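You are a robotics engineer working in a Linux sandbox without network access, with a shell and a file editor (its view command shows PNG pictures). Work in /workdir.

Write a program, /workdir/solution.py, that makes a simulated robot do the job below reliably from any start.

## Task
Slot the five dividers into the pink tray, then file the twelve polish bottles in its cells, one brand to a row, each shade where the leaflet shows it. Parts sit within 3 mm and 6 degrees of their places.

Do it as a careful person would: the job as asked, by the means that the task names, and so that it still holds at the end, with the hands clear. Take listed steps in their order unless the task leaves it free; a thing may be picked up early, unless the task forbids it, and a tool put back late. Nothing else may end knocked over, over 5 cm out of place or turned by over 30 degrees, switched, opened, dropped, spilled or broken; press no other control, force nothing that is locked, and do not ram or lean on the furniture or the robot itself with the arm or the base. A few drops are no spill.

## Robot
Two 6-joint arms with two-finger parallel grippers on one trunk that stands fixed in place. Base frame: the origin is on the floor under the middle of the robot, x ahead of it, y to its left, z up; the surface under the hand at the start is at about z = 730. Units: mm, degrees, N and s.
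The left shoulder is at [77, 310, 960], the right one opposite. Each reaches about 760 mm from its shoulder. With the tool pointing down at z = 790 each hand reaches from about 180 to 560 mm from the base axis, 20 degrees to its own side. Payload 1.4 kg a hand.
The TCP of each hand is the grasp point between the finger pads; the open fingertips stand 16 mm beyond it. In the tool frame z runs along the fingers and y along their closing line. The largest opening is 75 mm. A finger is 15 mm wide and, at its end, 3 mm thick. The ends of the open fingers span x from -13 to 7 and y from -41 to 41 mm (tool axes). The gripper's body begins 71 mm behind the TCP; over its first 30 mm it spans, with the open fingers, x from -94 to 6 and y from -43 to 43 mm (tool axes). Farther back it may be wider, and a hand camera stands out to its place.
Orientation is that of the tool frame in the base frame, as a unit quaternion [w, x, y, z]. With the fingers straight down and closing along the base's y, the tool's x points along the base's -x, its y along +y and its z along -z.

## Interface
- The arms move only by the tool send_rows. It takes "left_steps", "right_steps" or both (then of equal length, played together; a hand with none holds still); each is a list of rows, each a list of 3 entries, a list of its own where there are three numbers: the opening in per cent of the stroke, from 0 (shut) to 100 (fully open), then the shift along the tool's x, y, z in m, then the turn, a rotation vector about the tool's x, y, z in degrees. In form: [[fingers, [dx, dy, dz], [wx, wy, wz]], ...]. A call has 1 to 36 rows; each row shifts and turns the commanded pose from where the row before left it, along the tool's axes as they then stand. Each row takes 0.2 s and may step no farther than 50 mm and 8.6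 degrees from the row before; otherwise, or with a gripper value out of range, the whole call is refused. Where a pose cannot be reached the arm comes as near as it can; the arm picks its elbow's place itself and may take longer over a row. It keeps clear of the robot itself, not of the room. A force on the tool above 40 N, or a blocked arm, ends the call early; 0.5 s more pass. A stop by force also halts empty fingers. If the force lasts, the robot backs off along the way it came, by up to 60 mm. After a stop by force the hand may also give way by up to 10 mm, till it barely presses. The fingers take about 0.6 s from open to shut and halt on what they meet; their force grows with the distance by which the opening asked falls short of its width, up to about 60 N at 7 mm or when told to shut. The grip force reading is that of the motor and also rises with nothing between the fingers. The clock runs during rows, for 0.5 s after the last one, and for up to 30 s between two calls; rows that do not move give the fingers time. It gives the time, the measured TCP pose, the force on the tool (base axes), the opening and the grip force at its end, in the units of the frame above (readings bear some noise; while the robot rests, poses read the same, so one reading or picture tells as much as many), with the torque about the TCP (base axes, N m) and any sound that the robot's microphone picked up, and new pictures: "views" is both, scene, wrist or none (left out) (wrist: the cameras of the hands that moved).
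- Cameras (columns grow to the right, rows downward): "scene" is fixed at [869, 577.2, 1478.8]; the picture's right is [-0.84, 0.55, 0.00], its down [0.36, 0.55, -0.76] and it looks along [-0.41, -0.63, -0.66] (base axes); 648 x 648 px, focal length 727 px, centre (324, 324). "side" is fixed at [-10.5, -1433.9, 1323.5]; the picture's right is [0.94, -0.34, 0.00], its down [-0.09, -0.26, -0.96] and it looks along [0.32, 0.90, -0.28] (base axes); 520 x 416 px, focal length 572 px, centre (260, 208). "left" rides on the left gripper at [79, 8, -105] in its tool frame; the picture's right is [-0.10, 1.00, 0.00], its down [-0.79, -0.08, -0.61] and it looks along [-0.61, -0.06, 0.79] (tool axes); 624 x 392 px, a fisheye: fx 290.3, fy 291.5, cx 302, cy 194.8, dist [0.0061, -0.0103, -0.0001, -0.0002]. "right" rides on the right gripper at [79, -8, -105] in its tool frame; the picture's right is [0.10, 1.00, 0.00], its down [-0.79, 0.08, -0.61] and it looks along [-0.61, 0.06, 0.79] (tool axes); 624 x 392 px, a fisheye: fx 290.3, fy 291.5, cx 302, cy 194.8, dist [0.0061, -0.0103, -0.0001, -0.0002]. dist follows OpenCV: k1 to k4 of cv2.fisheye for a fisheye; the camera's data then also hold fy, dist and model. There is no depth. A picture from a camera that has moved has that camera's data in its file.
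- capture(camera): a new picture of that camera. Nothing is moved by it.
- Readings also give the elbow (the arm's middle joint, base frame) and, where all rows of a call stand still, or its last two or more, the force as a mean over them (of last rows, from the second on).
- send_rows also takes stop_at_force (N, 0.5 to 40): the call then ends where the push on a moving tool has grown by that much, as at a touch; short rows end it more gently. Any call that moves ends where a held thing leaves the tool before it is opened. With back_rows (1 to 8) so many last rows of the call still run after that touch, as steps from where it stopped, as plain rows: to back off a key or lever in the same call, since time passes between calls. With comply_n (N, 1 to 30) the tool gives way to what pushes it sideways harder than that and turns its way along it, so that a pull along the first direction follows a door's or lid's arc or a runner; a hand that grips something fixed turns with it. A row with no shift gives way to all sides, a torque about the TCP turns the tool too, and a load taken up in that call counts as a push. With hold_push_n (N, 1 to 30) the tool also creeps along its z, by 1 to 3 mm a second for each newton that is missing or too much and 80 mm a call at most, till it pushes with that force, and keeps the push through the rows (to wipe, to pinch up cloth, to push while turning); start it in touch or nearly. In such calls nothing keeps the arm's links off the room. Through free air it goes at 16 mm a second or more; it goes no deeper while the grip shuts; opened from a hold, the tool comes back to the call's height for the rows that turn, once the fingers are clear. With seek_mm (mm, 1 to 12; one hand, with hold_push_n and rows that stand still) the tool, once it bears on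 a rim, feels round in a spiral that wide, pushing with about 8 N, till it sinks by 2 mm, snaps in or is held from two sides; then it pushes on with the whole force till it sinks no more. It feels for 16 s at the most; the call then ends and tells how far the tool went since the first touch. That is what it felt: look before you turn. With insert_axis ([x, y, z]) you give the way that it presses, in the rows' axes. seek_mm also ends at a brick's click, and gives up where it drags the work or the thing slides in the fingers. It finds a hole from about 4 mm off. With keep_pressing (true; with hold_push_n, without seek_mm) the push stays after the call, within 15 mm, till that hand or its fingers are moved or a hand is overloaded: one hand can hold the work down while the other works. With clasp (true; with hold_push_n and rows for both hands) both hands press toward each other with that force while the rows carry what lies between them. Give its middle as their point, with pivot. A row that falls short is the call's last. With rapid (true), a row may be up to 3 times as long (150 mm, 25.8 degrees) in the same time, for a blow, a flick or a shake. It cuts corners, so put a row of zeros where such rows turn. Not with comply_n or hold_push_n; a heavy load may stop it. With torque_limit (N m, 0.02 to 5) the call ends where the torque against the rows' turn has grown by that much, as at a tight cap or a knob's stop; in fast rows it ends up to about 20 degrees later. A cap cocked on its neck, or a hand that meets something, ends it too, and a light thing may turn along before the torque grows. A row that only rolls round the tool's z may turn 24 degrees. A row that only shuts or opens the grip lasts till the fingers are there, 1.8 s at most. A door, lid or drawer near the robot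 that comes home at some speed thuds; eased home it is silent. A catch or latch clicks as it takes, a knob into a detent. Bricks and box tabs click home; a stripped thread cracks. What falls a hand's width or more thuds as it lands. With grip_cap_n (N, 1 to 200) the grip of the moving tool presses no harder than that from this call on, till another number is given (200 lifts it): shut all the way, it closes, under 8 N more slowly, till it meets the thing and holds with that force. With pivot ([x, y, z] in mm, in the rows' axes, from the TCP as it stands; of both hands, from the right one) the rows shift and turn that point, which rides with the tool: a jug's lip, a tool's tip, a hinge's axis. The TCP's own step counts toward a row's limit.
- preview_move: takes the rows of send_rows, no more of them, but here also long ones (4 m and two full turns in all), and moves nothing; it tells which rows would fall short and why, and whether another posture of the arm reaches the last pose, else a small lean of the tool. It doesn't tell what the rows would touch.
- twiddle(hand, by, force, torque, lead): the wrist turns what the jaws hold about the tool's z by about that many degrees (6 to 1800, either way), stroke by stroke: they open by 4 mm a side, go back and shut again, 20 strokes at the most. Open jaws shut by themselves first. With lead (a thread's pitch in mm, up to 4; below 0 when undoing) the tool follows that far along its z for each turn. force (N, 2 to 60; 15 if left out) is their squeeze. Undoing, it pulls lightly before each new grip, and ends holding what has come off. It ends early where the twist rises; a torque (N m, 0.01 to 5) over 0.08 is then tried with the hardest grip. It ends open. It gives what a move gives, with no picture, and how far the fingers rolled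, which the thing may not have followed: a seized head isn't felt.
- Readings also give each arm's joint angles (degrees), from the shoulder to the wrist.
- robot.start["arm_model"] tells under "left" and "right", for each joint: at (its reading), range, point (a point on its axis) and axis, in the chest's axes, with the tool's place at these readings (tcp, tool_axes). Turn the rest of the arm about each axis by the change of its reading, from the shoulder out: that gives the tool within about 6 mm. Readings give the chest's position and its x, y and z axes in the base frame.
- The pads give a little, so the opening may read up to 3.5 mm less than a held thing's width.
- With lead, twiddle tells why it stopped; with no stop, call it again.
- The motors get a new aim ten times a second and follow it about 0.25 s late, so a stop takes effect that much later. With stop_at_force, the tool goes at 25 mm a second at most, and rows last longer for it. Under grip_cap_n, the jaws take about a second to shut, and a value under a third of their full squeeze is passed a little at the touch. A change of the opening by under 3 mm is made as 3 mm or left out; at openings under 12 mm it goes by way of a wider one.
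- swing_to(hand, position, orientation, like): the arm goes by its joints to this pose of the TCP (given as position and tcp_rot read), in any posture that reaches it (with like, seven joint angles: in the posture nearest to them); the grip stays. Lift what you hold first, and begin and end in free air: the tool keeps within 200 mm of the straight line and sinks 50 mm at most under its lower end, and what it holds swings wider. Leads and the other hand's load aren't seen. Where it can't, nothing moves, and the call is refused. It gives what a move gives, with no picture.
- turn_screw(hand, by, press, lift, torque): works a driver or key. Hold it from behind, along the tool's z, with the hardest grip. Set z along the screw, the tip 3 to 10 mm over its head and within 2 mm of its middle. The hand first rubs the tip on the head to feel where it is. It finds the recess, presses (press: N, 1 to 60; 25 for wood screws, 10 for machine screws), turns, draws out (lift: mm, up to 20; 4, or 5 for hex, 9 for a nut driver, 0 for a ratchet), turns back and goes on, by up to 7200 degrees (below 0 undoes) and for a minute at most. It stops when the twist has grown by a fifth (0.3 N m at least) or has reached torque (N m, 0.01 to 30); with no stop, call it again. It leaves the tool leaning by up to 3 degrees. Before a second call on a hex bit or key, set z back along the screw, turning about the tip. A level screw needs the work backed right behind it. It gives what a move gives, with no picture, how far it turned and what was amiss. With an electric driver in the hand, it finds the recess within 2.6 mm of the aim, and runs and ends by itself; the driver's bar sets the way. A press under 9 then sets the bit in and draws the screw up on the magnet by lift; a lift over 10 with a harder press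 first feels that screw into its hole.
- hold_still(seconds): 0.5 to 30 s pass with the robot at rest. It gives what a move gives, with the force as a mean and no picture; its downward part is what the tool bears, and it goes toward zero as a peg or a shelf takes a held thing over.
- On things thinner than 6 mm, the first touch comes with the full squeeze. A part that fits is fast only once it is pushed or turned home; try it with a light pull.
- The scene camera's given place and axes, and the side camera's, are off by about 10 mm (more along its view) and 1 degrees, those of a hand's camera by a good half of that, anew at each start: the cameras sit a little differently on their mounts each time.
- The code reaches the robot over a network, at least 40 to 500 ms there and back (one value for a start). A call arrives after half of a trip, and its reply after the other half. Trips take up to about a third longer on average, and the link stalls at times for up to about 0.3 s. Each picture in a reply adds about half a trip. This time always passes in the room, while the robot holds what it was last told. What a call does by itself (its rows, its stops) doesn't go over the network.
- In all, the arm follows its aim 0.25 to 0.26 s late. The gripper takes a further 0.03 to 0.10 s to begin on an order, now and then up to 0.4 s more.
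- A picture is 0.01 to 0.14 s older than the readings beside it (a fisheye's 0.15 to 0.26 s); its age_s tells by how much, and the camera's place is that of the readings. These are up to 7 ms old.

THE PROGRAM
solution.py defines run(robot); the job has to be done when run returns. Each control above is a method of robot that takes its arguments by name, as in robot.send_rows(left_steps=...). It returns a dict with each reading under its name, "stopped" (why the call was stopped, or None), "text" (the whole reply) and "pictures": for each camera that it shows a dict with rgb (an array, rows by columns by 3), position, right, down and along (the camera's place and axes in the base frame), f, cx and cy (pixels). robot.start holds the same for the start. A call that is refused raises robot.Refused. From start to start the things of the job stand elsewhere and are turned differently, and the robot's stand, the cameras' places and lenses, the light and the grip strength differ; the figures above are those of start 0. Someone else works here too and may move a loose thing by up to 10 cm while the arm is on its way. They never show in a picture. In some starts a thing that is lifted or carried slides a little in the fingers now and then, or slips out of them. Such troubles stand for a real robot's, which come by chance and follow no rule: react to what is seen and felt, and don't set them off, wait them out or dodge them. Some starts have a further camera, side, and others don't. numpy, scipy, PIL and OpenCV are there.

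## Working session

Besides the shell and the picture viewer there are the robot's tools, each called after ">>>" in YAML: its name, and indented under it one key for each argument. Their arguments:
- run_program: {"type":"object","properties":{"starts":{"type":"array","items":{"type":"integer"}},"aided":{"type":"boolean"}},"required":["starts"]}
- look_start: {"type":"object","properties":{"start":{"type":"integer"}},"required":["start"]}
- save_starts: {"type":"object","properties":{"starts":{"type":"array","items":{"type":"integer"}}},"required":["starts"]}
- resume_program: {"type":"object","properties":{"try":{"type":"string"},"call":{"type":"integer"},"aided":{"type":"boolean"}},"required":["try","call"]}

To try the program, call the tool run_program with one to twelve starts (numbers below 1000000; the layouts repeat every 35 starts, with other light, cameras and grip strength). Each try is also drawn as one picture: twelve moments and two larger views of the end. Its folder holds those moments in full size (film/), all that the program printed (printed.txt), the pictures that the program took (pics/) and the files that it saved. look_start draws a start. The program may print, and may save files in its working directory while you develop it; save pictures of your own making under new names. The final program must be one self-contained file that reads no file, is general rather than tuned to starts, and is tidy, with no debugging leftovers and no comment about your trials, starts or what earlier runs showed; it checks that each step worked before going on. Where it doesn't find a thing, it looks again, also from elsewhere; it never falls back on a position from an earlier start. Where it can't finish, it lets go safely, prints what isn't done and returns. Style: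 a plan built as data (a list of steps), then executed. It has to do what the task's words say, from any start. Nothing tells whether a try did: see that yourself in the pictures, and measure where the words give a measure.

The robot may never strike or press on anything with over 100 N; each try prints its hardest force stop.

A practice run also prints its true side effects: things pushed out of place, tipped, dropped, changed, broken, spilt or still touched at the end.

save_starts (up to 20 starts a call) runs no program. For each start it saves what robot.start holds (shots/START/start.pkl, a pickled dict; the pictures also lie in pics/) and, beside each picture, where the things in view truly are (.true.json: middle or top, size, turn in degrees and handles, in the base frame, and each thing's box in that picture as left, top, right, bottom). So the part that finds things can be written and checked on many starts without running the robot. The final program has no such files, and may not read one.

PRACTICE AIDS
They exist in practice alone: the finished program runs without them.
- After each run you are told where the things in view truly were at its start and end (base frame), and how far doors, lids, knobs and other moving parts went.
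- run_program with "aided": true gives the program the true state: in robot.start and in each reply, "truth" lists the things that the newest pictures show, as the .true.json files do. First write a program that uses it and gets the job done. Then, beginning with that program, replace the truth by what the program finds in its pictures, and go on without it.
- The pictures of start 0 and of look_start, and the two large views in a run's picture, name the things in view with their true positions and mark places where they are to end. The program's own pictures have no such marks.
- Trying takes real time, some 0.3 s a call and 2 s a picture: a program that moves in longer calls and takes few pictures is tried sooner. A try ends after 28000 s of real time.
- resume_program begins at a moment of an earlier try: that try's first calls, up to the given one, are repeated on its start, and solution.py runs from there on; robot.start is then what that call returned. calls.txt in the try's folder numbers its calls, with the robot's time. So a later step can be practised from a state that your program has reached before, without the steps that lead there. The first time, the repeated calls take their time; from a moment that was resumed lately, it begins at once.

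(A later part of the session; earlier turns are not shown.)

```bash
cd /workdir; cat src/o_worker.py
```

```text
# ------------------------------------------------------------------ working

TOUR = (((-70, -70), 75, 290, 5), ((-60, -190), 10, 360, 5), ((20, -330), -35, 300, 10),
        ((190, -250), -10, 330, 15), ((140, -30), 45, 300, 15), ((270, -90), 0, 320, 30))
OTHER_TOUR = (((-150, -120), 30, 260, 0), ((-110, -300), -20, 260, 0), ((60, -400), -60, 260, 10), ((230, -300), -40, 260, 25),
              ((210, -130), 20, 240, 30), ((60, -20), 15, 240, 10))


class Worker:
    """Looks at the table and moves things on it, one arm at a time."""

    def __init__(self, robot):
        self.robot, self.table = robot, Table(robot)
        self.arms = [Arm(robot, name) for name in SIDES]
        self.scene = self.busy = self.held = self.hold = None

    # ---- getting about

    def travel(self, arm, q, opening, solids, load=()):
        if self.busy not in (None, arm):
            self.park(solids)
        self.busy = arm
        stations = route(arm, q, opening, solids, load)
        if stations is None:
            raise Mishap(f'the {arm.name} arm has no free way')
        if opening != arm.opening and np.any(stations[0] != arm.link):
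            arm.swing([stations.pop(0)])
        if opening < arm.opening:
            arm.set_fingers(opening)
        arm.swing(stations, opening)

    def park(self, solids):
        if self.busy:
            self.travel(self.busy, rest_joints(self.busy), self.busy.opening, solids)
            self.busy = None

    @contextmanager
    def carefully(self):
        """After a mishap, raise a hand that was stopped; a stop changes what the rows of both hands count from."""
        try:
            yield
        except Mishap as mishap:
            print('Trouble:', mishap)
            tripped(self,mishap) #DBG
            stopped = [arm for arm in self.arms if arm.adrift]
            for arm in stopped:
                with suppress(Mishap):
                    arm.glide(raised(arm.pose, HOVER), pace=8)
            for arm in self.arms if stopped else ():
                with suppress(Mishap):
                    arm.jump(np.clip(arm.q, SAFE_LOW, SAFE_HIGH))

    # ---- looking

    def look(self, arm):
        self.table.ridges = self.scene.ridges(self.held)
        view = self.table.look(arm)
        self.remember([view])
        log('look',arm.name,'b%.2f t%.2f'%(view.match['board'].share,view.match['tray'].share),'trim',difference(arm.pose,arm.pose_at(arm.link)),'tray',difference(self.table.tray,self.table.board)[[0,1,5]]) #DBG
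        return view

    def remember(self, views):
        self.scene.follow_tray()
        for thing in self.scene.things:
            if thing.pose is not None and thing is not self.held:
                thing.views = closest(thing.views + [view for view in views if view.placed], thing.middle, 8)

    def tour(self, stops):
        """Views from high over the table, by both arms; a stop is a point on the board and how to look at it."""
        board, views = self.table.board, []
        unknown = [block([-900, -900, -100], [900, 900, 94]).placed(board), block([230, -900, 0], [900, 900, 300]).placed(board)]
        for arm in sorted(self.arms, key=lambda arm: arm is not self.busy):
            pictures = []
            for (x, y), azimuth, distance, tilt in stops:
                q = vantage(arm, apply(board, np.array([x, y * arm.side, 20])), azimuth * arm.side, distance, tilt, unknown)
                if q is not None:
                    with self.carefully():
                        self.travel(arm, q, STROKE, self.scene.solids() if self.scene else unknown)
                        pictures.append((self.table.capture(arm.name), arm.link))
            if pictures and not arm.errors.records:
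                self.table.introduce(arm, pictures)
            views += [self.table.place_by_hand(view, arm, q) for view, q in pictures]
        return [view for view in views if view.placed]

    def recognise(self, thing, views, pose=None, closely=False):
        """Fit a thing's pose to views; tells whether they show it there, or too little of that place to deny it."""
        pose = thing.pose if pose is None else pose
        fit = thing.shape.fit_closely if closely else thing.shape.fit
        fitted, match = fit(pose, [self.scene.sight(thing, pose, view) for view in views], self.table)
        log('recognise',thing.name,difference(fitted,pose),'%.2f'%match.share,match.expected) #DBG
        if match.share > 0.25:
            thing.pose = fitted
            thing.faces_seen &= np.linalg.norm((fitted - pose)[:3, 3]) < (3.5 if self.table.in_tray(thing.middle) else 8)
        return match.share > 0.25 or match.expected < 25

    def confirm(self, thing, views):
        if not self.recognise(thing, views, closely=thing in self.scene.loose_bottles()):
            thing.missed.append(thing.pose)
            thing.pose = None
            raise Mishap(f'the {thing.name} is not where it was')

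    def find_things(self, views):
        """Search fresh views for the loose dividers, and for the bottles that are missing or aren't shown where they were."""
        scene, table = self.scene, self.table
        scene.follow_tray()
        for thing in scene.things:
            if thing.pose is None and thing.missed and table.in_tray(thing.missed[-1][:3, 3]):
                self.recognise(thing, closest(views, thing.missed[-1][:3, 3]), thing.missed[-1])
        loose_things = [thing for thing in scene.things if thing.pose is None or not table.in_tray(thing.middle)]
        dividers = [thing for thing in loose_things if thing in scene.dividers]
        bottles = [thing for thing in loose_things if thing in scene.bottles
                   and (thing.pose is None or not self.recognise(thing, closest(views, thing.middle)))]
        poses = find_bottles({thing.name: thing.missed for thing in bottles},
                             [thing.pose for thing in scene.bottles if thing not in bottles], views, table, scene.sheet)
        poses.update(zip([thing.name for thing in dividers], find_dividers(views, table, [thing.shape for thing in dividers])))
        for thing in scene.things:
            if thing.name in poses:
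                thing.restart(poses[thing.name])
            if thing in dividers+bottles: #DBG
                log('found',thing.name,None if poses.get(thing.name) is None else (thing.middle,thing.pose[:3,2])) #DBG
        self.remember(views)

    def search(self, thing):
        """Look all over the table for a thing, and again from elsewhere; tells whether it was found."""
        views = []
        for stops in (TOUR, OTHER_TOUR):
            views += self.tour(stops)
            self.find_things(views)
            if thing.pose is not None:
                return True
        return False

    def circle(self, point, swings, distance, tilt, screens=()):
        """Views of a point, by the nearer arm and then by the other, from directions swung aside from the arms' own."""
        solids = self.scene.solids()
        for arm in sorted(self.arms, key=lambda arm: np.linalg.norm(point - shoulder(arm.side)) - 60 * (arm is self.busy)):
            for swing in swings:
                q = vantage(arm, point, bearing(point - shoulder(arm.side)) + swing, distance, tilt, solids, screens)
                if q is not None:
                    self.travel(arm, q, STROKE, solids)
                    yield self.look(arm)

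    def examine(self, thing):
        """Look at a thing from several sides, to tell just how it lies or how its flat faces are turned."""
        views, point = [], apply(thing.pose, LIQUID_HEIGHT * Z)
        for view in self.circle(point, (-50, 0, 50), 170, 15, self.scene.screens(thing)):
            views.append(view)
            if len(views) >= 3:
                self.confirm(thing, views)
                if not self.scene.has_faces(thing):
                    break
                sights = [self.scene.sight(thing, thing.pose, view) for view in thing.views]
                thing.pose, weight = thing.shape.fit_faces(thing.pose, sights)
                thing.faces_seen = weight > 2.5
                log('faces',thing.name,'%.1f'%bearing(thing.pose[:3,0]),'weight %.1f'%weight,len(views)) #DBG
                if weight > 4.5:
                    break
        thing.examined = True

    # ---- handling

    def grasps(self, move):
        return max(0.6, move.grip.width - 5) < move.arm.width < move.grip.width + 4

    def hover(self, move):
        pose = raised(move.thing.pose @ move.grip.taking, HOVER)
        self.travel(move.arm, move.arm.joints_for(pose), move.grip.opening, self.scene.solids())
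        return self.look(move.arm)

    def approach(self, move):
        """Bring the hand over a thing; tells whether it is where the move had been planned for."""
        thing, planned = move.thing, move.thing.pose

        def is_as_planned():
            return np.linalg.norm(difference(thing.pose, planned)) < 5

        view = self.hover(move)
        if thing is self.scene.tray or self.recognise(thing, [view]):
            thing.examined &= is_as_planned() or not is_upright(thing.pose)
        else:
            self.examine(thing)
            if is_as_planned():
                self.hover(move)
        return is_as_planned() and np.isfinite(strain(move.arm.joints_for(thing.pose @ move.grip.taking)))

    def take(self, move):
        thing, arm, grip = move.thing, move.arm, move.grip
        aim = goal = thing.pose @ grip.taking
        thing.tried.append(goal)
        thing.examined = False
        for _ in range(3):
            arm.glide(raised(aim, HOVER / 2), aim, pace=6)
            miss = difference(inverse(goal) @ arm.pose, np.eye(4))
            log('take',thing.name,'miss',miss,'q',arm.q) #DBG
            if np.all(np.abs(miss[:3]) < (3.5, 3, 3)):
                break
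            if arm.pose[2, 3] < goal[2, 3] + 1:
                aim = shift(0.7 * (goal - arm.pose)[:3, 3]) @ aim
            arm.glide(raised(goal, HOVER), pace=7)
        else:
            raise Mishap(f'the fingers did not get round the {thing.name}')
        self.hold = inverse(grip.holding @ nudged(np.eye(4), miss * [1, 0, 1, 0, 1, 0]))
        arm.set_fingers(0)
        log('width %.1f/%.1f'%(arm.width,grip.width)) #DBG
        if not self.grasps(move):
            self.release(move)
            raise Mishap(f'the fingers missed the {thing.name}')
        self.held, arm.load = thing, thing.shape.weight

    def release(self, move):
        self.held, move.arm.load = None, 0.0
        move.arm.set_fingers(move.grip.opening)
        move.arm.glide(raised(move.arm.pose, HOVER), pace=7)

    def watch(self, arm):
        """Look at the held thing and at what lies below it."""
        view = self.look(arm)
        pose = view.tool @ self.hold
        pose, match = self.held.shape.fit_held(pose, self.scene.sight(self.held, pose, view))
        log('held',difference(inverse(view.tool)@pose@inverse(self.hold),np.eye(4)),'%.2f'%match.share,match.expected,'w %.1f'%arm.width) #DBG
        if match.share > 0.25:
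            self.hold = inverse(view.tool) @ pose
        return view

    def way_to(self, move, place):
        """A function that gives the held thing's way down to a place; one in the tray goes along with it."""
        table, local = self.table, inverse(self.table.tray) @ place
        if table.in_tray(place[:3, 3]):
            return lambda: move.thing.shape.way_in(table.tray @ local, move.grip)
        return lambda: move.thing.shape.way_down(place)

    def miss(self, arm, stage):
        """How far the held thing's ends are from where a stage ends, along the axes of that pose."""
        ends = self.held.shape.ends
        return apply(inverse(stage.poses[-1]) @ arm.pose @ self.hold, ends) - ends

    def bring(self, move, way):
        """Carry the held thing over a place, with room for it to have slid down, aiming anew from each picture."""
        thing, arm = move.thing, move.arm
        holds = [inverse(arm.pose) @ raised(arm.pose @ self.hold, -slide) for slide in (0, 12)]
        load = [carried(hold, solid.balls()) for hold in holds for solid in thing.shape.solids]
        for _ in range(3):
            self.travel(arm, arm.joints_for(way().over.poses[-1] @ inverse(self.hold)), 0, self.scene.solids(thing), load)
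            self.watch(arm)
            log('over',self.miss(arm,way().over).ravel()) #DBG
            if np.all(np.abs(self.miss(arm, way().over)) < way().over.tolerance):
                return
        raise Mishap(f'the {thing.name} could not be brought over its place')

    def back_up(self, arm, way):
        arm.glide(raised(arm.pose, way.over.poses[-1][2, 3] - (arm.pose @ self.hold)[2, 3]), pace=7)

    def sound(self, arm, way):
        """Touch down with the held thing where the height is known, to learn how far it has slid in the fingers."""
        for sounding in way.soundings:
            arm.glide(*(sounding.poses @ inverse(self.hold)), pace=4)
            self.look(arm)
            slide = apply(arm.pose @ self.hold - sounding.poses[-1], self.held.shape.ends[sounding.end])[2] - PRESS
            log('sound %.1f'%slide) #DBG
            if slide < MOST_SLIDE:
                self.hold = self.hold @ nudged(np.eye(4), slide * sounding.sag)
            self.back_up(arm, way)

    def lower(self, arm, way):
        """Let the held thing down stage by stage; where one is missed, go back up and aim anew."""
        drift = np.zeros(3)
        for attempt in range(7):
            for k in range(len(way().stages)):
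                stage = way().stages[k]
                arm.glide(*(stage.poses @ shift(-drift) @ inverse(self.hold)), pace=4)
                felt = self.miss(arm, stage).mean(0)
                if stage.seen:
                    self.watch(arm)
                miss = self.miss(arm, way().stages[k])
                log('down',k+1,miss.ravel(),'felt',felt) #DBG
                if np.linalg.norm(miss / stage.tolerance, axis=1).max() > 1 + 0.06 * attempt:
                    break
            else:
                return
            self.back_up(arm, way())
            too_high = felt @ stage.poses[-1][2, :3]
            if stage.seen and too_high > MOST_SLIDE:
                break
            if too_high > 3.5:
                self.sound(arm, way())
                self.watch(arm)
            elif stage.seen:
                drift += np.clip(felt / 3, -0.7, 0.7) * [1, 1, 0]
        raise Mishap(f'the {self.held.name} would not go in')

    def draw_tray(self, move):
        if not self.approach(move):
            return
        self.take(move)
        move.arm.glide(move.target @ inverse(self.hold), pace=3)
        pose = move.arm.pose @ self.hold
        self.table.tray = flat_pose(*pose[:2, 3], BOARD_TOP, bearing(pose[:3, 0]))
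        self.scene.follow_tray(drawn=True)
        self.release(move)
        self.look(move.arm)

    def carry(self, move):
        """Take a thing to its target, or else put it down to be taken anew, and see how it came to rest."""
        thing, arm = move.thing, move.arm
        way = self.way_to(move, move.target)
        if not self.approach(move):
            return
        self.take(move)
        for attempt in range(4):
            if attempt >= 2:
                way = self.way_to(move, self.scene.refuge(move))
            with self.carefully():
                if (arm.pose @ self.hold)[2, 3] < thing.pose[2, 3] + HOVER / 2:
                    arm.glide(raised(arm.pose, HOVER), pace=7)
                self.bring(move, way)
                self.lower(arm, way)
                break
            if not self.grasps(move):
                print(f'Trouble: the {thing.name} slipped out of the fingers')
                pose, self.held, arm.load = arm.pose @ self.hold, None, 0.0
                thing.restart(raised(pose, thing.pose[2, 3] - pose[2, 3]))
                return self.examine(thing)
        else:
            with suppress(Mishap):
                arm.glide(raised(arm.pose, BOARD_TOP - (arm.pose @ self.hold)[2, 3]), pace=3)
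        thing.pose, thing.views = arm.pose @ self.hold, []
        thing.tried.append(arm.pose)
        self.release(move)
        if not self.recognise(thing, [self.look(arm)]):
            self.examine(thing)

    # ---- the steps of the job; each tells whether it was seen to have worked

    def pursue(self, thing, is_done):
        """Move a thing, and what is in its way, till it is seen to be as it should."""
        for _ in range(14):
            if is_done(thing) or thing.pose is None and not self.search(thing):
                break
            with self.carefully():
                move = self.prepare(thing)
                if move is None:
                    break
                if move.thing is not thing and self.scene.is_unclear(move.thing):
                    self.examine(move.thing)
                elif not is_done(thing):
                    log('MOVE',move.thing.name,move.arm.name,'%.1f'%move.cost,'grip',move.grip.holding[:3,3],move.grip.holding[:3,2],'to',move.target[:3,3],move.target[:3,2]) #DBG
                    (self.draw_tray if move.thing is self.scene.tray else self.carry)(move)
        log('DONE' if is_done(thing) else 'FAILED',is_done.__name__,thing.name,thing.pose is not None and np.array(self.scene.misplacement(thing))) #DBG
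        return is_done(thing)

    def prepare(self, thing):
        if self.scene.is_unclear(thing):
            self.examine(thing)
        return self.scene.next_move(thing)

    def stand_up(self, things):
        return all([self.pursue(thing, self.scene.is_standing) for thing in things])

    def put_in_place(self, things):
        return all([self.pursue(thing, self.scene.is_seated) for thing in things])

    def check(self, things):
        """Look at the tray from several sides, and put right what isn't in its place."""
        for _ in range(3):
            views = []
            with self.carefully():
                views += self.circle(self.table.tray[:3, 3] + 60 * Z, (-25, 25), 190, 0)
            for thing in things:
                if thing.pose is not None and self.table.in_tray(thing.middle):
                    with self.carefully():
                        self.confirm(thing, [view for view in views if view.has_tray])
            amiss = [thing for thing in things if not self.scene.is_seated(thing)]
            log('CHECK',[t.name for t in amiss],[v.has_tray for v in views],np.array([self.scene.misplacement(t)[0] for t in things if t.pose is not None]).T) #DBG
            if not amiss or not self.put_in_place(amiss):
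                return not amiss
        return True

    def survey(self):
        """Find the tray, the leaflet and the things; tells whether the leaflet could be read."""
        for arm in sorted(self.arms, key=lambda arm: -arm.side * arm.pose[1, 3]):
            with self.carefully():
                arm.jump(rest_joints(arm))
        if not self.table.locate(View(self.robot.start['pictures']['scene'])):
            self.table.locate(self.table.capture('scene'))
        views = []
        for stops in (TOUR, OTHER_TOUR):
            views += self.tour(stops)
            sheet = LEAFLET.find(views, self.table.board)
            rows = sheet is not None and LEAFLET.read(views, sheet)
            if rows:
                self.scene = Scene(self.table, self.arms, sheet, rows)
                self.find_things(views)
                self.scene.note_feet()
                return True
        return False

    def withdraw(self):
        for _ in range(2):
            with self.carefully():
                self.park(self.scene.solids() if self.scene else [])


@dataclass
class Step:
    """One entry of the plan; the job can't go on after a vital step that failed."""
    action: object
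    things: list
    vital: bool = False


def make_plan(dividers, bottles):
    return [*(Step(Worker.put_in_place, [divider], vital=True) for divider in dividers),
            Step(Worker.check, dividers, vital=True),
            Step(Worker.stand_up, bottles),
            *(Step(Worker.put_in_place, [bottle]) for bottle in bottles),
            Step(Worker.check, bottles)]


def run(robot):
    robot = debug(robot) #DBG
    worker = Worker(robot)
    if worker.survey():
        scene = worker.scene
        for step in make_plan(scene.dividers, scene.bottles):
            if not step.action(worker, step.things) and step.vital:
                break
        left = [thing.name for thing in scene.things if not scene.is_seated(thing)]
        print('Not in place: ' + ', '.join(left) if left else 'All dividers and bottles are in their places.')
    else:
        print('Nothing is done: the leaflet could not be read.')
    worker.withdraw()
    finish(worker) #DBG
```

```bash
cd /workdir; cat rec.py; sed -n 245,300p runs/034_start380/calls.txt | cut -c1-220; cat src/g_solids.py
```

```text
import pickle,cv2,numpy as np
class Rec:
    """records every call; pictures as png-coded bytes"""
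    def __init__(s,robot):
        s.r=robot;s.start=robot.start;s.Refused=robot.Refused;s.f=open('calls.pkl','wb');s.n=0;s.put('start',{},s.start)
    def put(s,name,kw,r):
        r=dict(r);r['pictures']={k:dict(p,rgb=cv2.imencode('.png',p['rgb'])[1]) for k,p in (r.get('pictures') or {}).items()}
        pickle.dump((name,kw,r),s.f);s.f.flush();s.last=r
    def __getattr__(s,name):
        def call(**kw):
            r=getattr(s.r,name)(**kw);s.n+=1;s.put(name,kw,r)
            if r.get('stopped') or 'out of reach' in r['text']: print('CALL',s.n,r.get('stopped'),r['text'][-200:] if not r.get('stopped') else '')
            return r
        return call
def calls(path):
    f=open(path,'rb')
    while True:
        try: name,kw,r=pickle.load(f)
        except EOFError: return
        for p in r['pictures'].values(): p['rgb']=cv2.imdecode(p['rgb'],1)
        yield name,kw,r
245 679.1 s send_rows
246 679.3 s capture
247 682.9 s send_rows
248 684.4 s send_rows
249 691.2 s send_rows
250 691.5 s capture
251 694.0 s send_rows
252 695.6 s send_rows
253 697.8 s send_rows
254 704.7 s send_rows
255 704.9 s capture
256 708.5 s send_rows
257 710.5 s send_rows
258 711.5 s swing_to
259 712.4 s swing_to
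260 714.2 s send_rows
261 714.4 s capture
262 717.8 s send_rows
263 719.8 s send_rows
264 720.7 s swing_to
265 721.6 s swing_to
266 723.5 s send_rows
267 723.7 s capture
268 727.1 s send_rows
269 729.0 s send_rows
270 730.0 s swing_to
271 731.0 s swing_to
272 732.9 s send_rows
273 733.1 s capture
274 736.7 s send_rows
275 738.7 s send_rows
276 739.9 s swing_to
277 740.8 s swing_to
278 745.2 s send_rows
279 746.8 s send_rows
280 748.9 s send_rows
281 749.1 s capture
282 757.5 s send_rows
283 758.4 s send_rows
284 765.2 s send_rows
285 765.5 s capture
286 768.6 s send_rows
287 768.8 s capture
288 774.3 s send_rows
289 774.6 s capture
290 777.2 s send_rows
291 778.7 s send_rows
292 785.3 s send_rows
293 785.5 s capture
294 788.4 s send_rows
295 790.0 s send_rows
296 792.1 s send_rows
297 796.4 s send_rows
298 796.6 s capture
299 800.6 s send_rows
300 800.9 s capture
# ------------------------------------------------------------------ solids


@dataclass
class Solid:
    """A box whose upright edges are rounded; with the full radius it is a cylinder."""
    pose: np.ndarray
    half: np.ndarray
    radius: float = 0.0

    @staticmethod
    def upright(half, bottom, top, radius=0.0, at=(0, 0)):
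        return Solid(shift([*at, (bottom + top) / 2]), np.array([*half, (top - bottom) / 2]), radius)

    def placed(self, T):
        return Solid(T @ self.pose, self.half, self.radius)

    def distance(self, points):
        over = np.abs((points - self.pose[:3, 3]) @ self.pose[:3, :3]) - self.half
        a, b, high = over[..., 0] + self.radius, over[..., 1] + self.radius, over[..., 2]
        wide = np.hypot(np.maximum(a, 0), np.maximum(b, 0)) + np.minimum(np.maximum(a, b), 0) - self.radius
        return np.hypot(np.maximum(wide, 0), np.maximum(high, 0)) + np.minimum(np.maximum(wide, high), 0)

    def balls(self):
        """Balls along the box's long directions that nearly fill it."""
        radius = max(self.half.min(), 4.0)
        spans = np.maximum(self.half - 0.75 * radius, 0) * (self.half > 1.2 * radius)
        centres = grid(*(np.linspace(-s, s, int(np.ceil(s / radius)) + 1) for s in spans))
        return carried(self.pose, np.c_[centres, np.full(len(centres), radius)])


def clearance(balls, solids, enough=60.0):
    """For each set of balls (n, m, 4), its least distance from the solids."""
    least = np.full(balls.shape[0], enough)
    low, high = (balls[..., :3] - balls[..., 3:]).min((0, 1)), (balls[..., :3] + balls[..., 3:]).max((0, 1))
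    for solid in solids:
        centre, span = solid.pose[:3, 3], np.abs(solid.pose[:3, :3]) @ solid.half + enough
        if np.all((centre + span > low) & (centre - span < high)):
            least = np.minimum(least, (solid.distance(balls[..., :3]) - balls[..., 3]).min(1))
    return least


def block(low, high):
    low, high = np.array([low, high], float)
    return Solid(shift((low + high) / 2), (high - low) / 2)


STAND = [block([-100, -490, 790], [163, 490, 858]), Solid.upright((45, 45), 850, 1500, 45, (-35, 0)),
         *(Solid.upright((48, 48), 850, 1050, 48, shoulder(side)[:2]) for side in (-1, 1))]
```

```bash
cd /workdir; cat src/m_space.py src/n_scene.py
```

```text
# ---------------------------------------------------------------- planning

SAFE_LOW, SAFE_HIGH = JOINT_LOW + [3, 3, 26, 3, 3, 3], JOINT_HIGH - 3
HOVER = 36.0
TRAVEL_ROOM, CRUISING_HEIGHT = 14.0, 850.0
SIGHT = unit([-0.38, 0, 1])


def strain(q):
    """Cost of joint angles near their limits, infinite beyond them."""
    slack = np.minimum(q - SAFE_LOW, SAFE_HIGH - q)
    cost = (np.exp(-np.maximum(slack, 0) / [6, 6, 16, 6, 6, 6]) * [2, 2, 7, 2, 2, 2]).sum(-1)
    return np.where(slack.min(-1) < 0, np.inf, cost)


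def room(arm, q, width, solids, load=()):
    """Least distance of an arm at joint angles q (n, 6), with balls that it carries, from the solids and its stand."""
    frames = links(arm.side, q)
    balls = np.concatenate([*(carried(frames[k], balls) for k, balls in LINK_BALLS.items()),
                            *(carried(frames[-1], balls) for balls in (hand_balls(arm.side, width), *load))], 1)
    return np.minimum(clearance(balls, STAND), clearance(carried(arm.pose_at(q) @ inverse(frames[-1]), balls), solids))


def route(arm, goal, width, solids, load=()):
    """Joint angles at which to set the fingers and to pass through on a free way to the goal, and the goal, or None.

    An empty hand keeps above the bottles if it can."""
    ends, free = np.array([arm.link, goal]), {}
    end_points, end_room = forward(arm.side, ends)[:, :3, 3], room(arm, ends, np.array([arm.opening, width]), solids, load)

    def is_free(a, b, width, wanted):
        key = (a.tobytes(), b.tobytes(), width, wanted)
        if key not in free:
            q = np.linspace(a, b, int(np.abs(b - a).max() / 1.5) + 2)
            apart = np.linalg.norm(forward(arm.side, q)[:, None, :3, 3] - end_points, axis=-1)
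            needed = np.minimum((end_room - 2 + wanted / 140 * apart).min(1), wanted)
            free[key] = all((room(arm, q[k::3], width, solids, load) >= needed[k::3]).all() for k in range(min(3, len(q))))
        return free[key]

    def detours(q):
        pose = forward(arm.side, q)
        inward = -heading(bearing(pose[:3, 3] - shoulder(arm.side)))
        up, back = grid([0, 25, 55, 90, 140], [0, 25, 60, 120]).T[:, 1:, None]
        joints = backward(arm.side, shift(up * Z + back * inward) @ pose)
        return [q, *joints[np.isfinite(strain(joints))]]

    ways = [(ends[0], a, b, ends[1]) for a in detours(ends[0]) for b in detours(ends[1])]
    points = forward(arm.side, np.array(ways))[..., :3, 3] + arm.errors.usual
    legs = np.linalg.norm(np.diff(points, axis=1), axis=-1)
    too_low = np.maximum(CRUISING_HEIGHT - points[:, 1:3, 2], 0).sum(1) * np.clip(legs[:, 1] / 30 - 1, 0, 4)
    for wanted, k in itertools.product((TRAVEL_ROOM, 8, 3), np.argsort(legs.sum(1) + too_low * (not load))):
        start, a, b, end = ways[k]
        if is_free(start, a, arm.opening, wanted) and is_free(b, end, width, wanted) and is_free(a, b, width, wanted):
            return [a, b, end]
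    return None


def rest_joints(arm):
    outward = -45 * arm.side
    return backward(arm.side, hand_pose(shoulder(arm.side) + 290 * heading(outward) + 20 * Z, outward))


def vantage(arm, point, azimuth, distance, tilt, solids, screens=()):
    """Joint angles near the wishes at which the hand's camera sees a point past the screens, or None."""
    swing, lean, farther, roll = grid(np.arange(-90, 91, 15), np.arange(-20, 61, 10), [0, 40, 80, 140], np.arange(-60, 61, 30)).T
    poses = hand_pose(0 * X, azimuth + swing, lean) @ nudged(np.eye(4), roll[:, None] * np.r_[0, 0, 0, SIGHT])
    eyes = point - (distance + farther)[:, None] * (poses[:, :3, :3] @ SIGHT)
    q = arm.joints_for(shift(eyes - poses[:, :3, :3] @ arm.mount[:3, 3]) @ poses)
    cost = strain(q) + np.abs(swing) / 20 + np.abs(lean - tilt) / 12 + farther / 30 + np.abs(roll) / 40
    share = np.linspace(0.15, 0.9, 12)[:, None]
    beams = np.concatenate([point + share * (eyes[:, None] - point), np.broadcast_to(22 * (1 - share), (len(q), 12, 1))], -1)
    cost += np.clip(-clearance(beams, screens), 0, 15) / 3
    order = np.argsort(cost)[:np.isfinite(cost).sum()]
    for first in range(0, len(order), 100):
        batch = q[order[first:first + 100]]
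        free = batch[room(arm, batch, STROKE, solids) > TRAVEL_ROOM]
        if len(free):
            return free[0]
    return None


@dataclass
class Move:
    """How a thing gets somewhere: by which arm, in which grip, and to which pose."""
    thing: Thing
    arm: Arm
    grip: Grips
    target: np.ndarray
    cost: float

    def sweep(self):
        """Balls that fill the hand where it takes the thing and where it leaves it, and the thing there."""
        tools = np.array([self.thing.pose @ self.grip.taking, self.target @ self.grip.holding])
        hand = carried(np.concatenate([tools, raised(tools, HOVER)]), hand_balls(self.arm.side, self.grip.opening))
        return np.vstack([*hand, *(solid.placed(self.target).balls() for solid in self.thing.shape.solids)])


def reach_costs(arms, tools, wanted):
    """Rough cost, for each arm, of reaching tool poses; only the wanted ones are examined."""
    wanted = np.broadcast_to(wanted, (len(arms),) + tools.shape[:-2])
    costs = np.full(wanted.shape, np.inf)
    for arm, cost, chosen in zip(arms, costs, wanted):
        cost[chosen] = strain(arm.joints_for(tools[chosen], 0))
    return costs


def work_costs(arms, tools, openings, solids, wanted):
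    """Cost, for each arm, of working at tool poses among the solids, and of hovering over them."""
    wanted, openings = np.broadcast_to(wanted, (len(arms),) + tools.shape[:-2]), np.broadcast_to(openings, tools.shape[:-2])
    costs = np.full((len(arms), openings.size), np.inf)
    tools, openings = tools.reshape(-1, 4, 4), openings.ravel()
    for arm, cost, chosen in zip(arms, costs, wanted):
        chosen = np.flatnonzero(chosen)
        for batch in np.array_split(chosen, len(chosen) // 300 + 1):
            cost[batch] = 0
            for height in (0, HOVER):
                if len(batch):
                    q = arm.joints_for(raised(tools[batch], height))
                    cost[batch] += strain(q) / 2
                    q, batch = q[np.isfinite(cost[batch])], batch[np.isfinite(cost[batch])]
                if len(batch):
                    least = room(arm, q, openings[batch], solids)
                    cost[batch] += np.where(least < 1.5, np.inf, 8 * np.exp(-np.abs(least) / 4))
                    batch = batch[np.isfinite(cost[batch])]
    return costs.reshape(wanted.shape)


def choose_move(arms, thing, grips, picks, targets, solids, onward=None):
    """The easiest move to one of the targets, or None.

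    picks is the cost of taking the thing by each arm in each grip, onward that of finishing from the target."""
    ends = [picks] if onward is None else [picks, onward]
    wanted = np.isfinite(ends).any(0)[:, None]

    def totals(costs):
        return sum((end[:, None] + costs).min((0, 2)) for end in ends)

    rough = np.concatenate([totals(reach_costs(arms, batch[:, None] @ grips.holding, wanted))
                            for batch in np.array_split(targets, len(targets) // 100 + 1)])
    order = np.argsort(rough)[:np.isfinite(rough).sum()]
    for batch in np.array_split(order, len(order) // 16 + 1)[:12] if len(order) else ():
        costs = work_costs(arms, targets[batch, None] @ grips.holding, grips.opening, solids, wanted)
        best = totals(costs).argmin()
        if np.isfinite(totals(costs)[best]):
            arm, grip = np.unravel_index((picks + costs[:, best]).argmin(), picks.shape)
            return Move(thing, arms[arm], grips[grip], targets[batch[best]], totals(costs)[best])
    return None
# ---------------------------------------------------------- what is where

AWKWARD, EASY, DETOUR = 4.0, 14.0, 6.0
GROUND_SOLIDS = [block([-900, -900, -100], [900, 900, MAT_TOP - BOARD_TOP]), block([*-BOARD_HALF, -100], [*BOARD_HALF, 0])]
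CLUTTER = [block([-900, MAT_HALF_WIDTH + 14, -100], [900, 900, 22]).placed(turn(2, k)) for k in (0, 180)]


def cell(row, column):
    """A bottle's place in the tray's frame; rows count from the back, columns from the left."""
    return flat_pose((1 - row) * PITCH, (1.5 - column) * PITCH, TRAY_FLOOR, 0)


class Tray:
    """The tray as a thing that can be drawn nearer by one of its walls."""
    middle, weight = TRAY_HEIGHT / 2 * Z, 0.0
    solids = [Solid.upright(np.where(out[:2], TRAY_WALL / 2, TRAY_HALF), 0, TRAY_HEIGHT, 0, out[:2] * (TRAY_HALF - TRAY_WALL / 2))
              for out in FACES] + [Solid.upright(TRAY_HALF, 0, TRAY_FLOOR)]

    def grips(self, pose):
        x, side, tilt = grid([-PITCH, 0], [-1, 1], np.arange(0, 46, 5)).T
        poses = pinch(np.c_[x, side * (TRAY_HALF[1] - TRAY_WALL / 2), 0 * x] + (TRAY_HEIGHT - 6) * Z, 0, tilt, 6)
        return Grips(poses, poses, np.full(len(poses), TRAY_WALL), tilt / 15)


class Scene:
    """The things on the table as they were last seen, and how to move one among the others."""

    def __init__(self, table, arms, sheet, rows):
        self.table, self.arms, self.sheet = table, arms, sheet
        self.tray, self.home = Thing('tray', Tray(), table.tray), table.tray
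        self.dividers = [Thing(f'{size} divider {k + 1}', shape, place=slot)
                         for size, shape in (('long', LONG), ('short', SHORT)) for k, slot in enumerate(shape.slots)]
        columns = sorted(range(4), key=lambda column: abs((table.tray @ cell(1, column))[1, 3]))
        self.bottles = [Thing(names[column], BOTTLES[names[column]], place=cell(row, column))
                        for row, names in enumerate(rows) for column in columns]
        self.things, self.feet = self.dividers + self.bottles, []

    def note_feet(self):
        """The feet that the dividers stand in stay on the board."""
        self.feet = [foot.placed(thing.pose) for thing in self.dividers if thing.pose is not None for foot in thing.shape.feet]

    def follow_tray(self, drawn=False):
        """Let the things in the tray go along with what was last learnt of its place."""
        if not drawn and np.linalg.norm(difference(self.table.tray, self.tray.pose)) > 15:
            self.home = self.table.tray @ inverse(self.tray.pose) @ self.home
        for thing in self.things:
            if thing.pose is not None and box_distance(thing.middle, self.tray.pose, TRAY_HALF) < 0:
                thing.pose = self.table.tray @ inverse(self.tray.pose) @ thing.pose
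        self.tray.pose = self.table.tray

    def solids(self, *without):
        return ([solid.placed(self.table.board) for solid in GROUND_SOLIDS + CLUTTER]
                + [solid.placed(self.sheet) for solid in Leaflet.solids] + self.feet + self.screens(*without))

    def screens(self, *without):
        known = [thing for thing in (self.tray, *self.things) if thing.pose is not None and thing not in without]
        return [solid for thing in known for solid in thing.solids]

    def sight(self, thing, pose, view):
        """A copy of a view, blank where other bottles hide a thing; for a thing in the tray it goes along with the tray."""
        middle = apply(pose, thing.shape.middle)
        view = view.moved(self.table.tray @ inverse(view.tray) if self.table.in_tray(middle) else np.eye(4))
        nearer = [other for other in self.bottles if other is not thing and other.pose is not None
                  and 0 < (other.middle - view.eye) @ unit(middle - view.eye) < np.linalg.norm(middle - view.eye)]
        view.blank(apply(other.pose, part) for other in nearer for kind, part in other.shape.brand.parts.items() if kind != 'glass')
        return view

    def ridges(self, held):
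        """The top edges of the dividers that are in their slots, in the tray's frame."""
        return [thing.shape.ridge.band.placed(thing.place) for thing in self.dividers if thing is not held and self.is_seated(thing)]

    def loose_bottles(self):
        return [thing for thing in self.bottles if thing.pose is not None and not self.table.in_tray(thing.middle)]

    def misplacement(self, thing):
        """How far a thing is from its place, in millimetres and in degrees."""
        centred = shift(thing.shape.middle)
        steps = [difference(thing.pose @ centred, self.table.tray @ thing.place @ turn(2, k) @ centred) for k in thing.shape.turns]
        if len(steps) > 4:
            return np.linalg.norm(steps[0][:3]), np.degrees(np.arccos(min(thing.pose[2, 2], 1)))
        return np.linalg.norm(steps[0][:3]), min(np.linalg.norm(step[3:]) for step in steps)

    def is_seated(self, thing):
        return thing.pose is not None and self.is_turn_known(thing) and np.less(self.misplacement(thing), thing.shape.tolerance).all()

    def is_turn_known(self, thing):
        return thing.faces_seen or thing not in self.bottles or len(thing.shape.turns) > 4

    def is_standing(self, thing):
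        return thing.pose is not None and is_upright(thing.pose)

    def has_faces(self, thing):
        """Whether a thing is a bottle that stands in the open and isn't round."""
        return thing in self.loose_bottles() and self.is_standing(thing) and len(thing.shape.turns) <= 4

    def is_unclear(self, thing):
        """Whether a thing has to be looked at from several sides before it is taken."""
        if thing is self.tray or thing.examined:
            return False
        return self.has_faces(thing) or not self.is_standing(thing) or self.table.in_tray(thing.middle)

    def free_spots(self, thing, radius):
        """Points on the board with nothing else within a radius."""
        points = apply(self.table.board, grid(np.arange(-130, 131, 26), np.arange(-255, 256, 30), [0]))
        balls = np.concatenate([points[:, None] + [10 * Z, 35 * Z, 60 * Z], np.zeros((len(points), 3, 1))], -1)
        return points[(clearance(balls, self.solids(thing)[2:], 99) > radius) & ~self.table.in_tray(points)]

    def standing_places(self, thing, step):
        return (shift(self.free_spots(thing, 32))[:, None] @ turn(2, np.arange(0, 360, step))).reshape(-1, 4, 4)

    def lying_places(self, thing):
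        middles = shift(self.free_spots(thing, 55) + thing.shape.brand.half[0] * Z)[:, None] @ turn(2, np.arange(0, 360, 30))
        return middles.reshape(-1, 4, 4) @ turn(1, 90) @ shift(-thing.shape.middle)

    def picks(self, thing, solids):
        """A thing's grips, and the cost of taking it in each by each arm; what was tried before comes dearer."""
        grips = thing.shape.grips(thing.pose)
        tools = thing.pose @ grips.taking
        again = sum(3 * np.exp(-np.linalg.norm((tools - tool) * [40, 40, 40, 1], axis=(1, 2)) / 20) for tool in thing.tried)
        return grips, grips.cost + again + work_costs(self.arms, tools, grips.opening, solids, True)

    def refuge(self, move):
        """Where a held thing that didn't get to its target can be put down: a bottle on a free spot, else where it was."""
        thing, grip = move.thing, move.grip
        if thing in self.bottles:
            places = self.standing_places(thing, 30) if is_upright(move.target) else self.lying_places(thing)
            costs = work_costs([move.arm], places @ grip.holding, grip.opening, self.solids(thing), True)[0]
            if np.isfinite(costs).any():
                return places[costs.argmin()]
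        return thing.pose

    def own_move(self, thing, solids, tray):
        """The first move of the easiest way that stands a thing up or takes it to its place in a tray, or None."""
        grips, picks = self.picks(thing, solids)
        upright = is_upright(thing.pose)
        ready = upright and self.is_turn_known(thing)
        goals = tray @ thing.place @ turn(2, thing.shape.turns) if ready else self.standing_places(thing, 30)
        move = choose_move(self.arms, thing, grips, picks, goals, solids)
        if isinstance(thing.shape, Divider) or not np.isfinite(picks).any() or move and move.cost < EASY:
            return move
        stops = self.standing_places(thing, 20) if upright else self.lying_places(thing)
        some_goals = goals[::len(goals) // 40 | 1, None]
        onward = work_costs(self.arms, some_goals @ grips.holding, grips.opening, solids, upright | (grips.cost < 1)).min(1)
        detour = choose_move(self.arms, thing, grips, picks, stops, solids, onward + grips.cost + DETOUR)
        return min(filter(None, (move, detour)), key=lambda move: move.cost, default=None)

    def tray_move(self, thing, without, to_beat):
        """A move of the tray that makes a thing's own move easier and leaves it near where it was found, or None."""
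        inside = [other for other in self.things if other.pose is not None and self.table.in_tray(other.middle)]
        solids, options = self.solids(self.tray, *inside, *without), []
        for pull, yaw in grid([0, 25, 42], [0, -10, 10, -20, 20]):
            target = self.home @ flat_pose(-pull, 0, 0, yaw)
            walls = [solid.placed(target) for solid in Tray.solids]
            if clearance(np.vstack([wall.balls() for wall in walls])[None], solids[2:])[0] > 6:
                move = self.own_move(thing, self.solids(self.tray, thing, *inside, *without) + walls, target)
                options.append((move.cost + 1.5 + pull / 40 + abs(yaw) / 10 if move else np.inf, target))
        cost, target = min(options, key=lambda option: option[0], default=(np.inf, None))
        if cost >= to_beat or np.linalg.norm(difference(target, self.tray.pose)) < 7:
            return None
        return choose_move(self.arms, self.tray, *self.picks(self.tray, solids), target[None], solids)

    def clearing_move(self, bottle, sweep):
        """A move that takes a bottle out of the way of balls, or None."""
        solids = self.solids(bottle)
        if not is_upright(bottle.pose):
            return self.own_move(bottle, solids, self.table.tray)
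        places = self.standing_places(bottle, 30)
        apart = np.linalg.norm(places[:, None, :2, 3] - sweep[:, :2], axis=-1) - sweep[:, 3]
        return choose_move(self.arms, bottle, *self.picks(bottle, solids), places[apart.min(1) > 40], solids)

    def next_move(self, thing):
        """The next move toward getting a thing to its place: its own, or that of the tray or of a bottle in the way."""
        direct = self.own_move(thing, self.solids(thing), self.table.tray)
        if direct and (direct.cost < AWKWARD or isinstance(thing.shape, Bottle) and is_upright(thing.pose)):
            return direct
        others = [bottle for bottle in self.loose_bottles() if bottle is not thing]
        move = self.own_move(thing, self.solids(thing, *others), self.table.tray)
        if is_upright(thing.pose):
            move = self.tray_move(thing, others, move.cost if move else np.inf) or move
        if move is None or direct and move.thing is thing and direct.cost < move.cost + DETOUR:
            return direct
        sweep = move.sweep()
        gap, bottle = min(((clearance(sweep[None], other.solids)[0], other) for other in others),
                          key=lambda pair: pair[0], default=(99, None))
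        return (self.clearing_move(bottle, sweep) or direct) if gap < 6 else move
```

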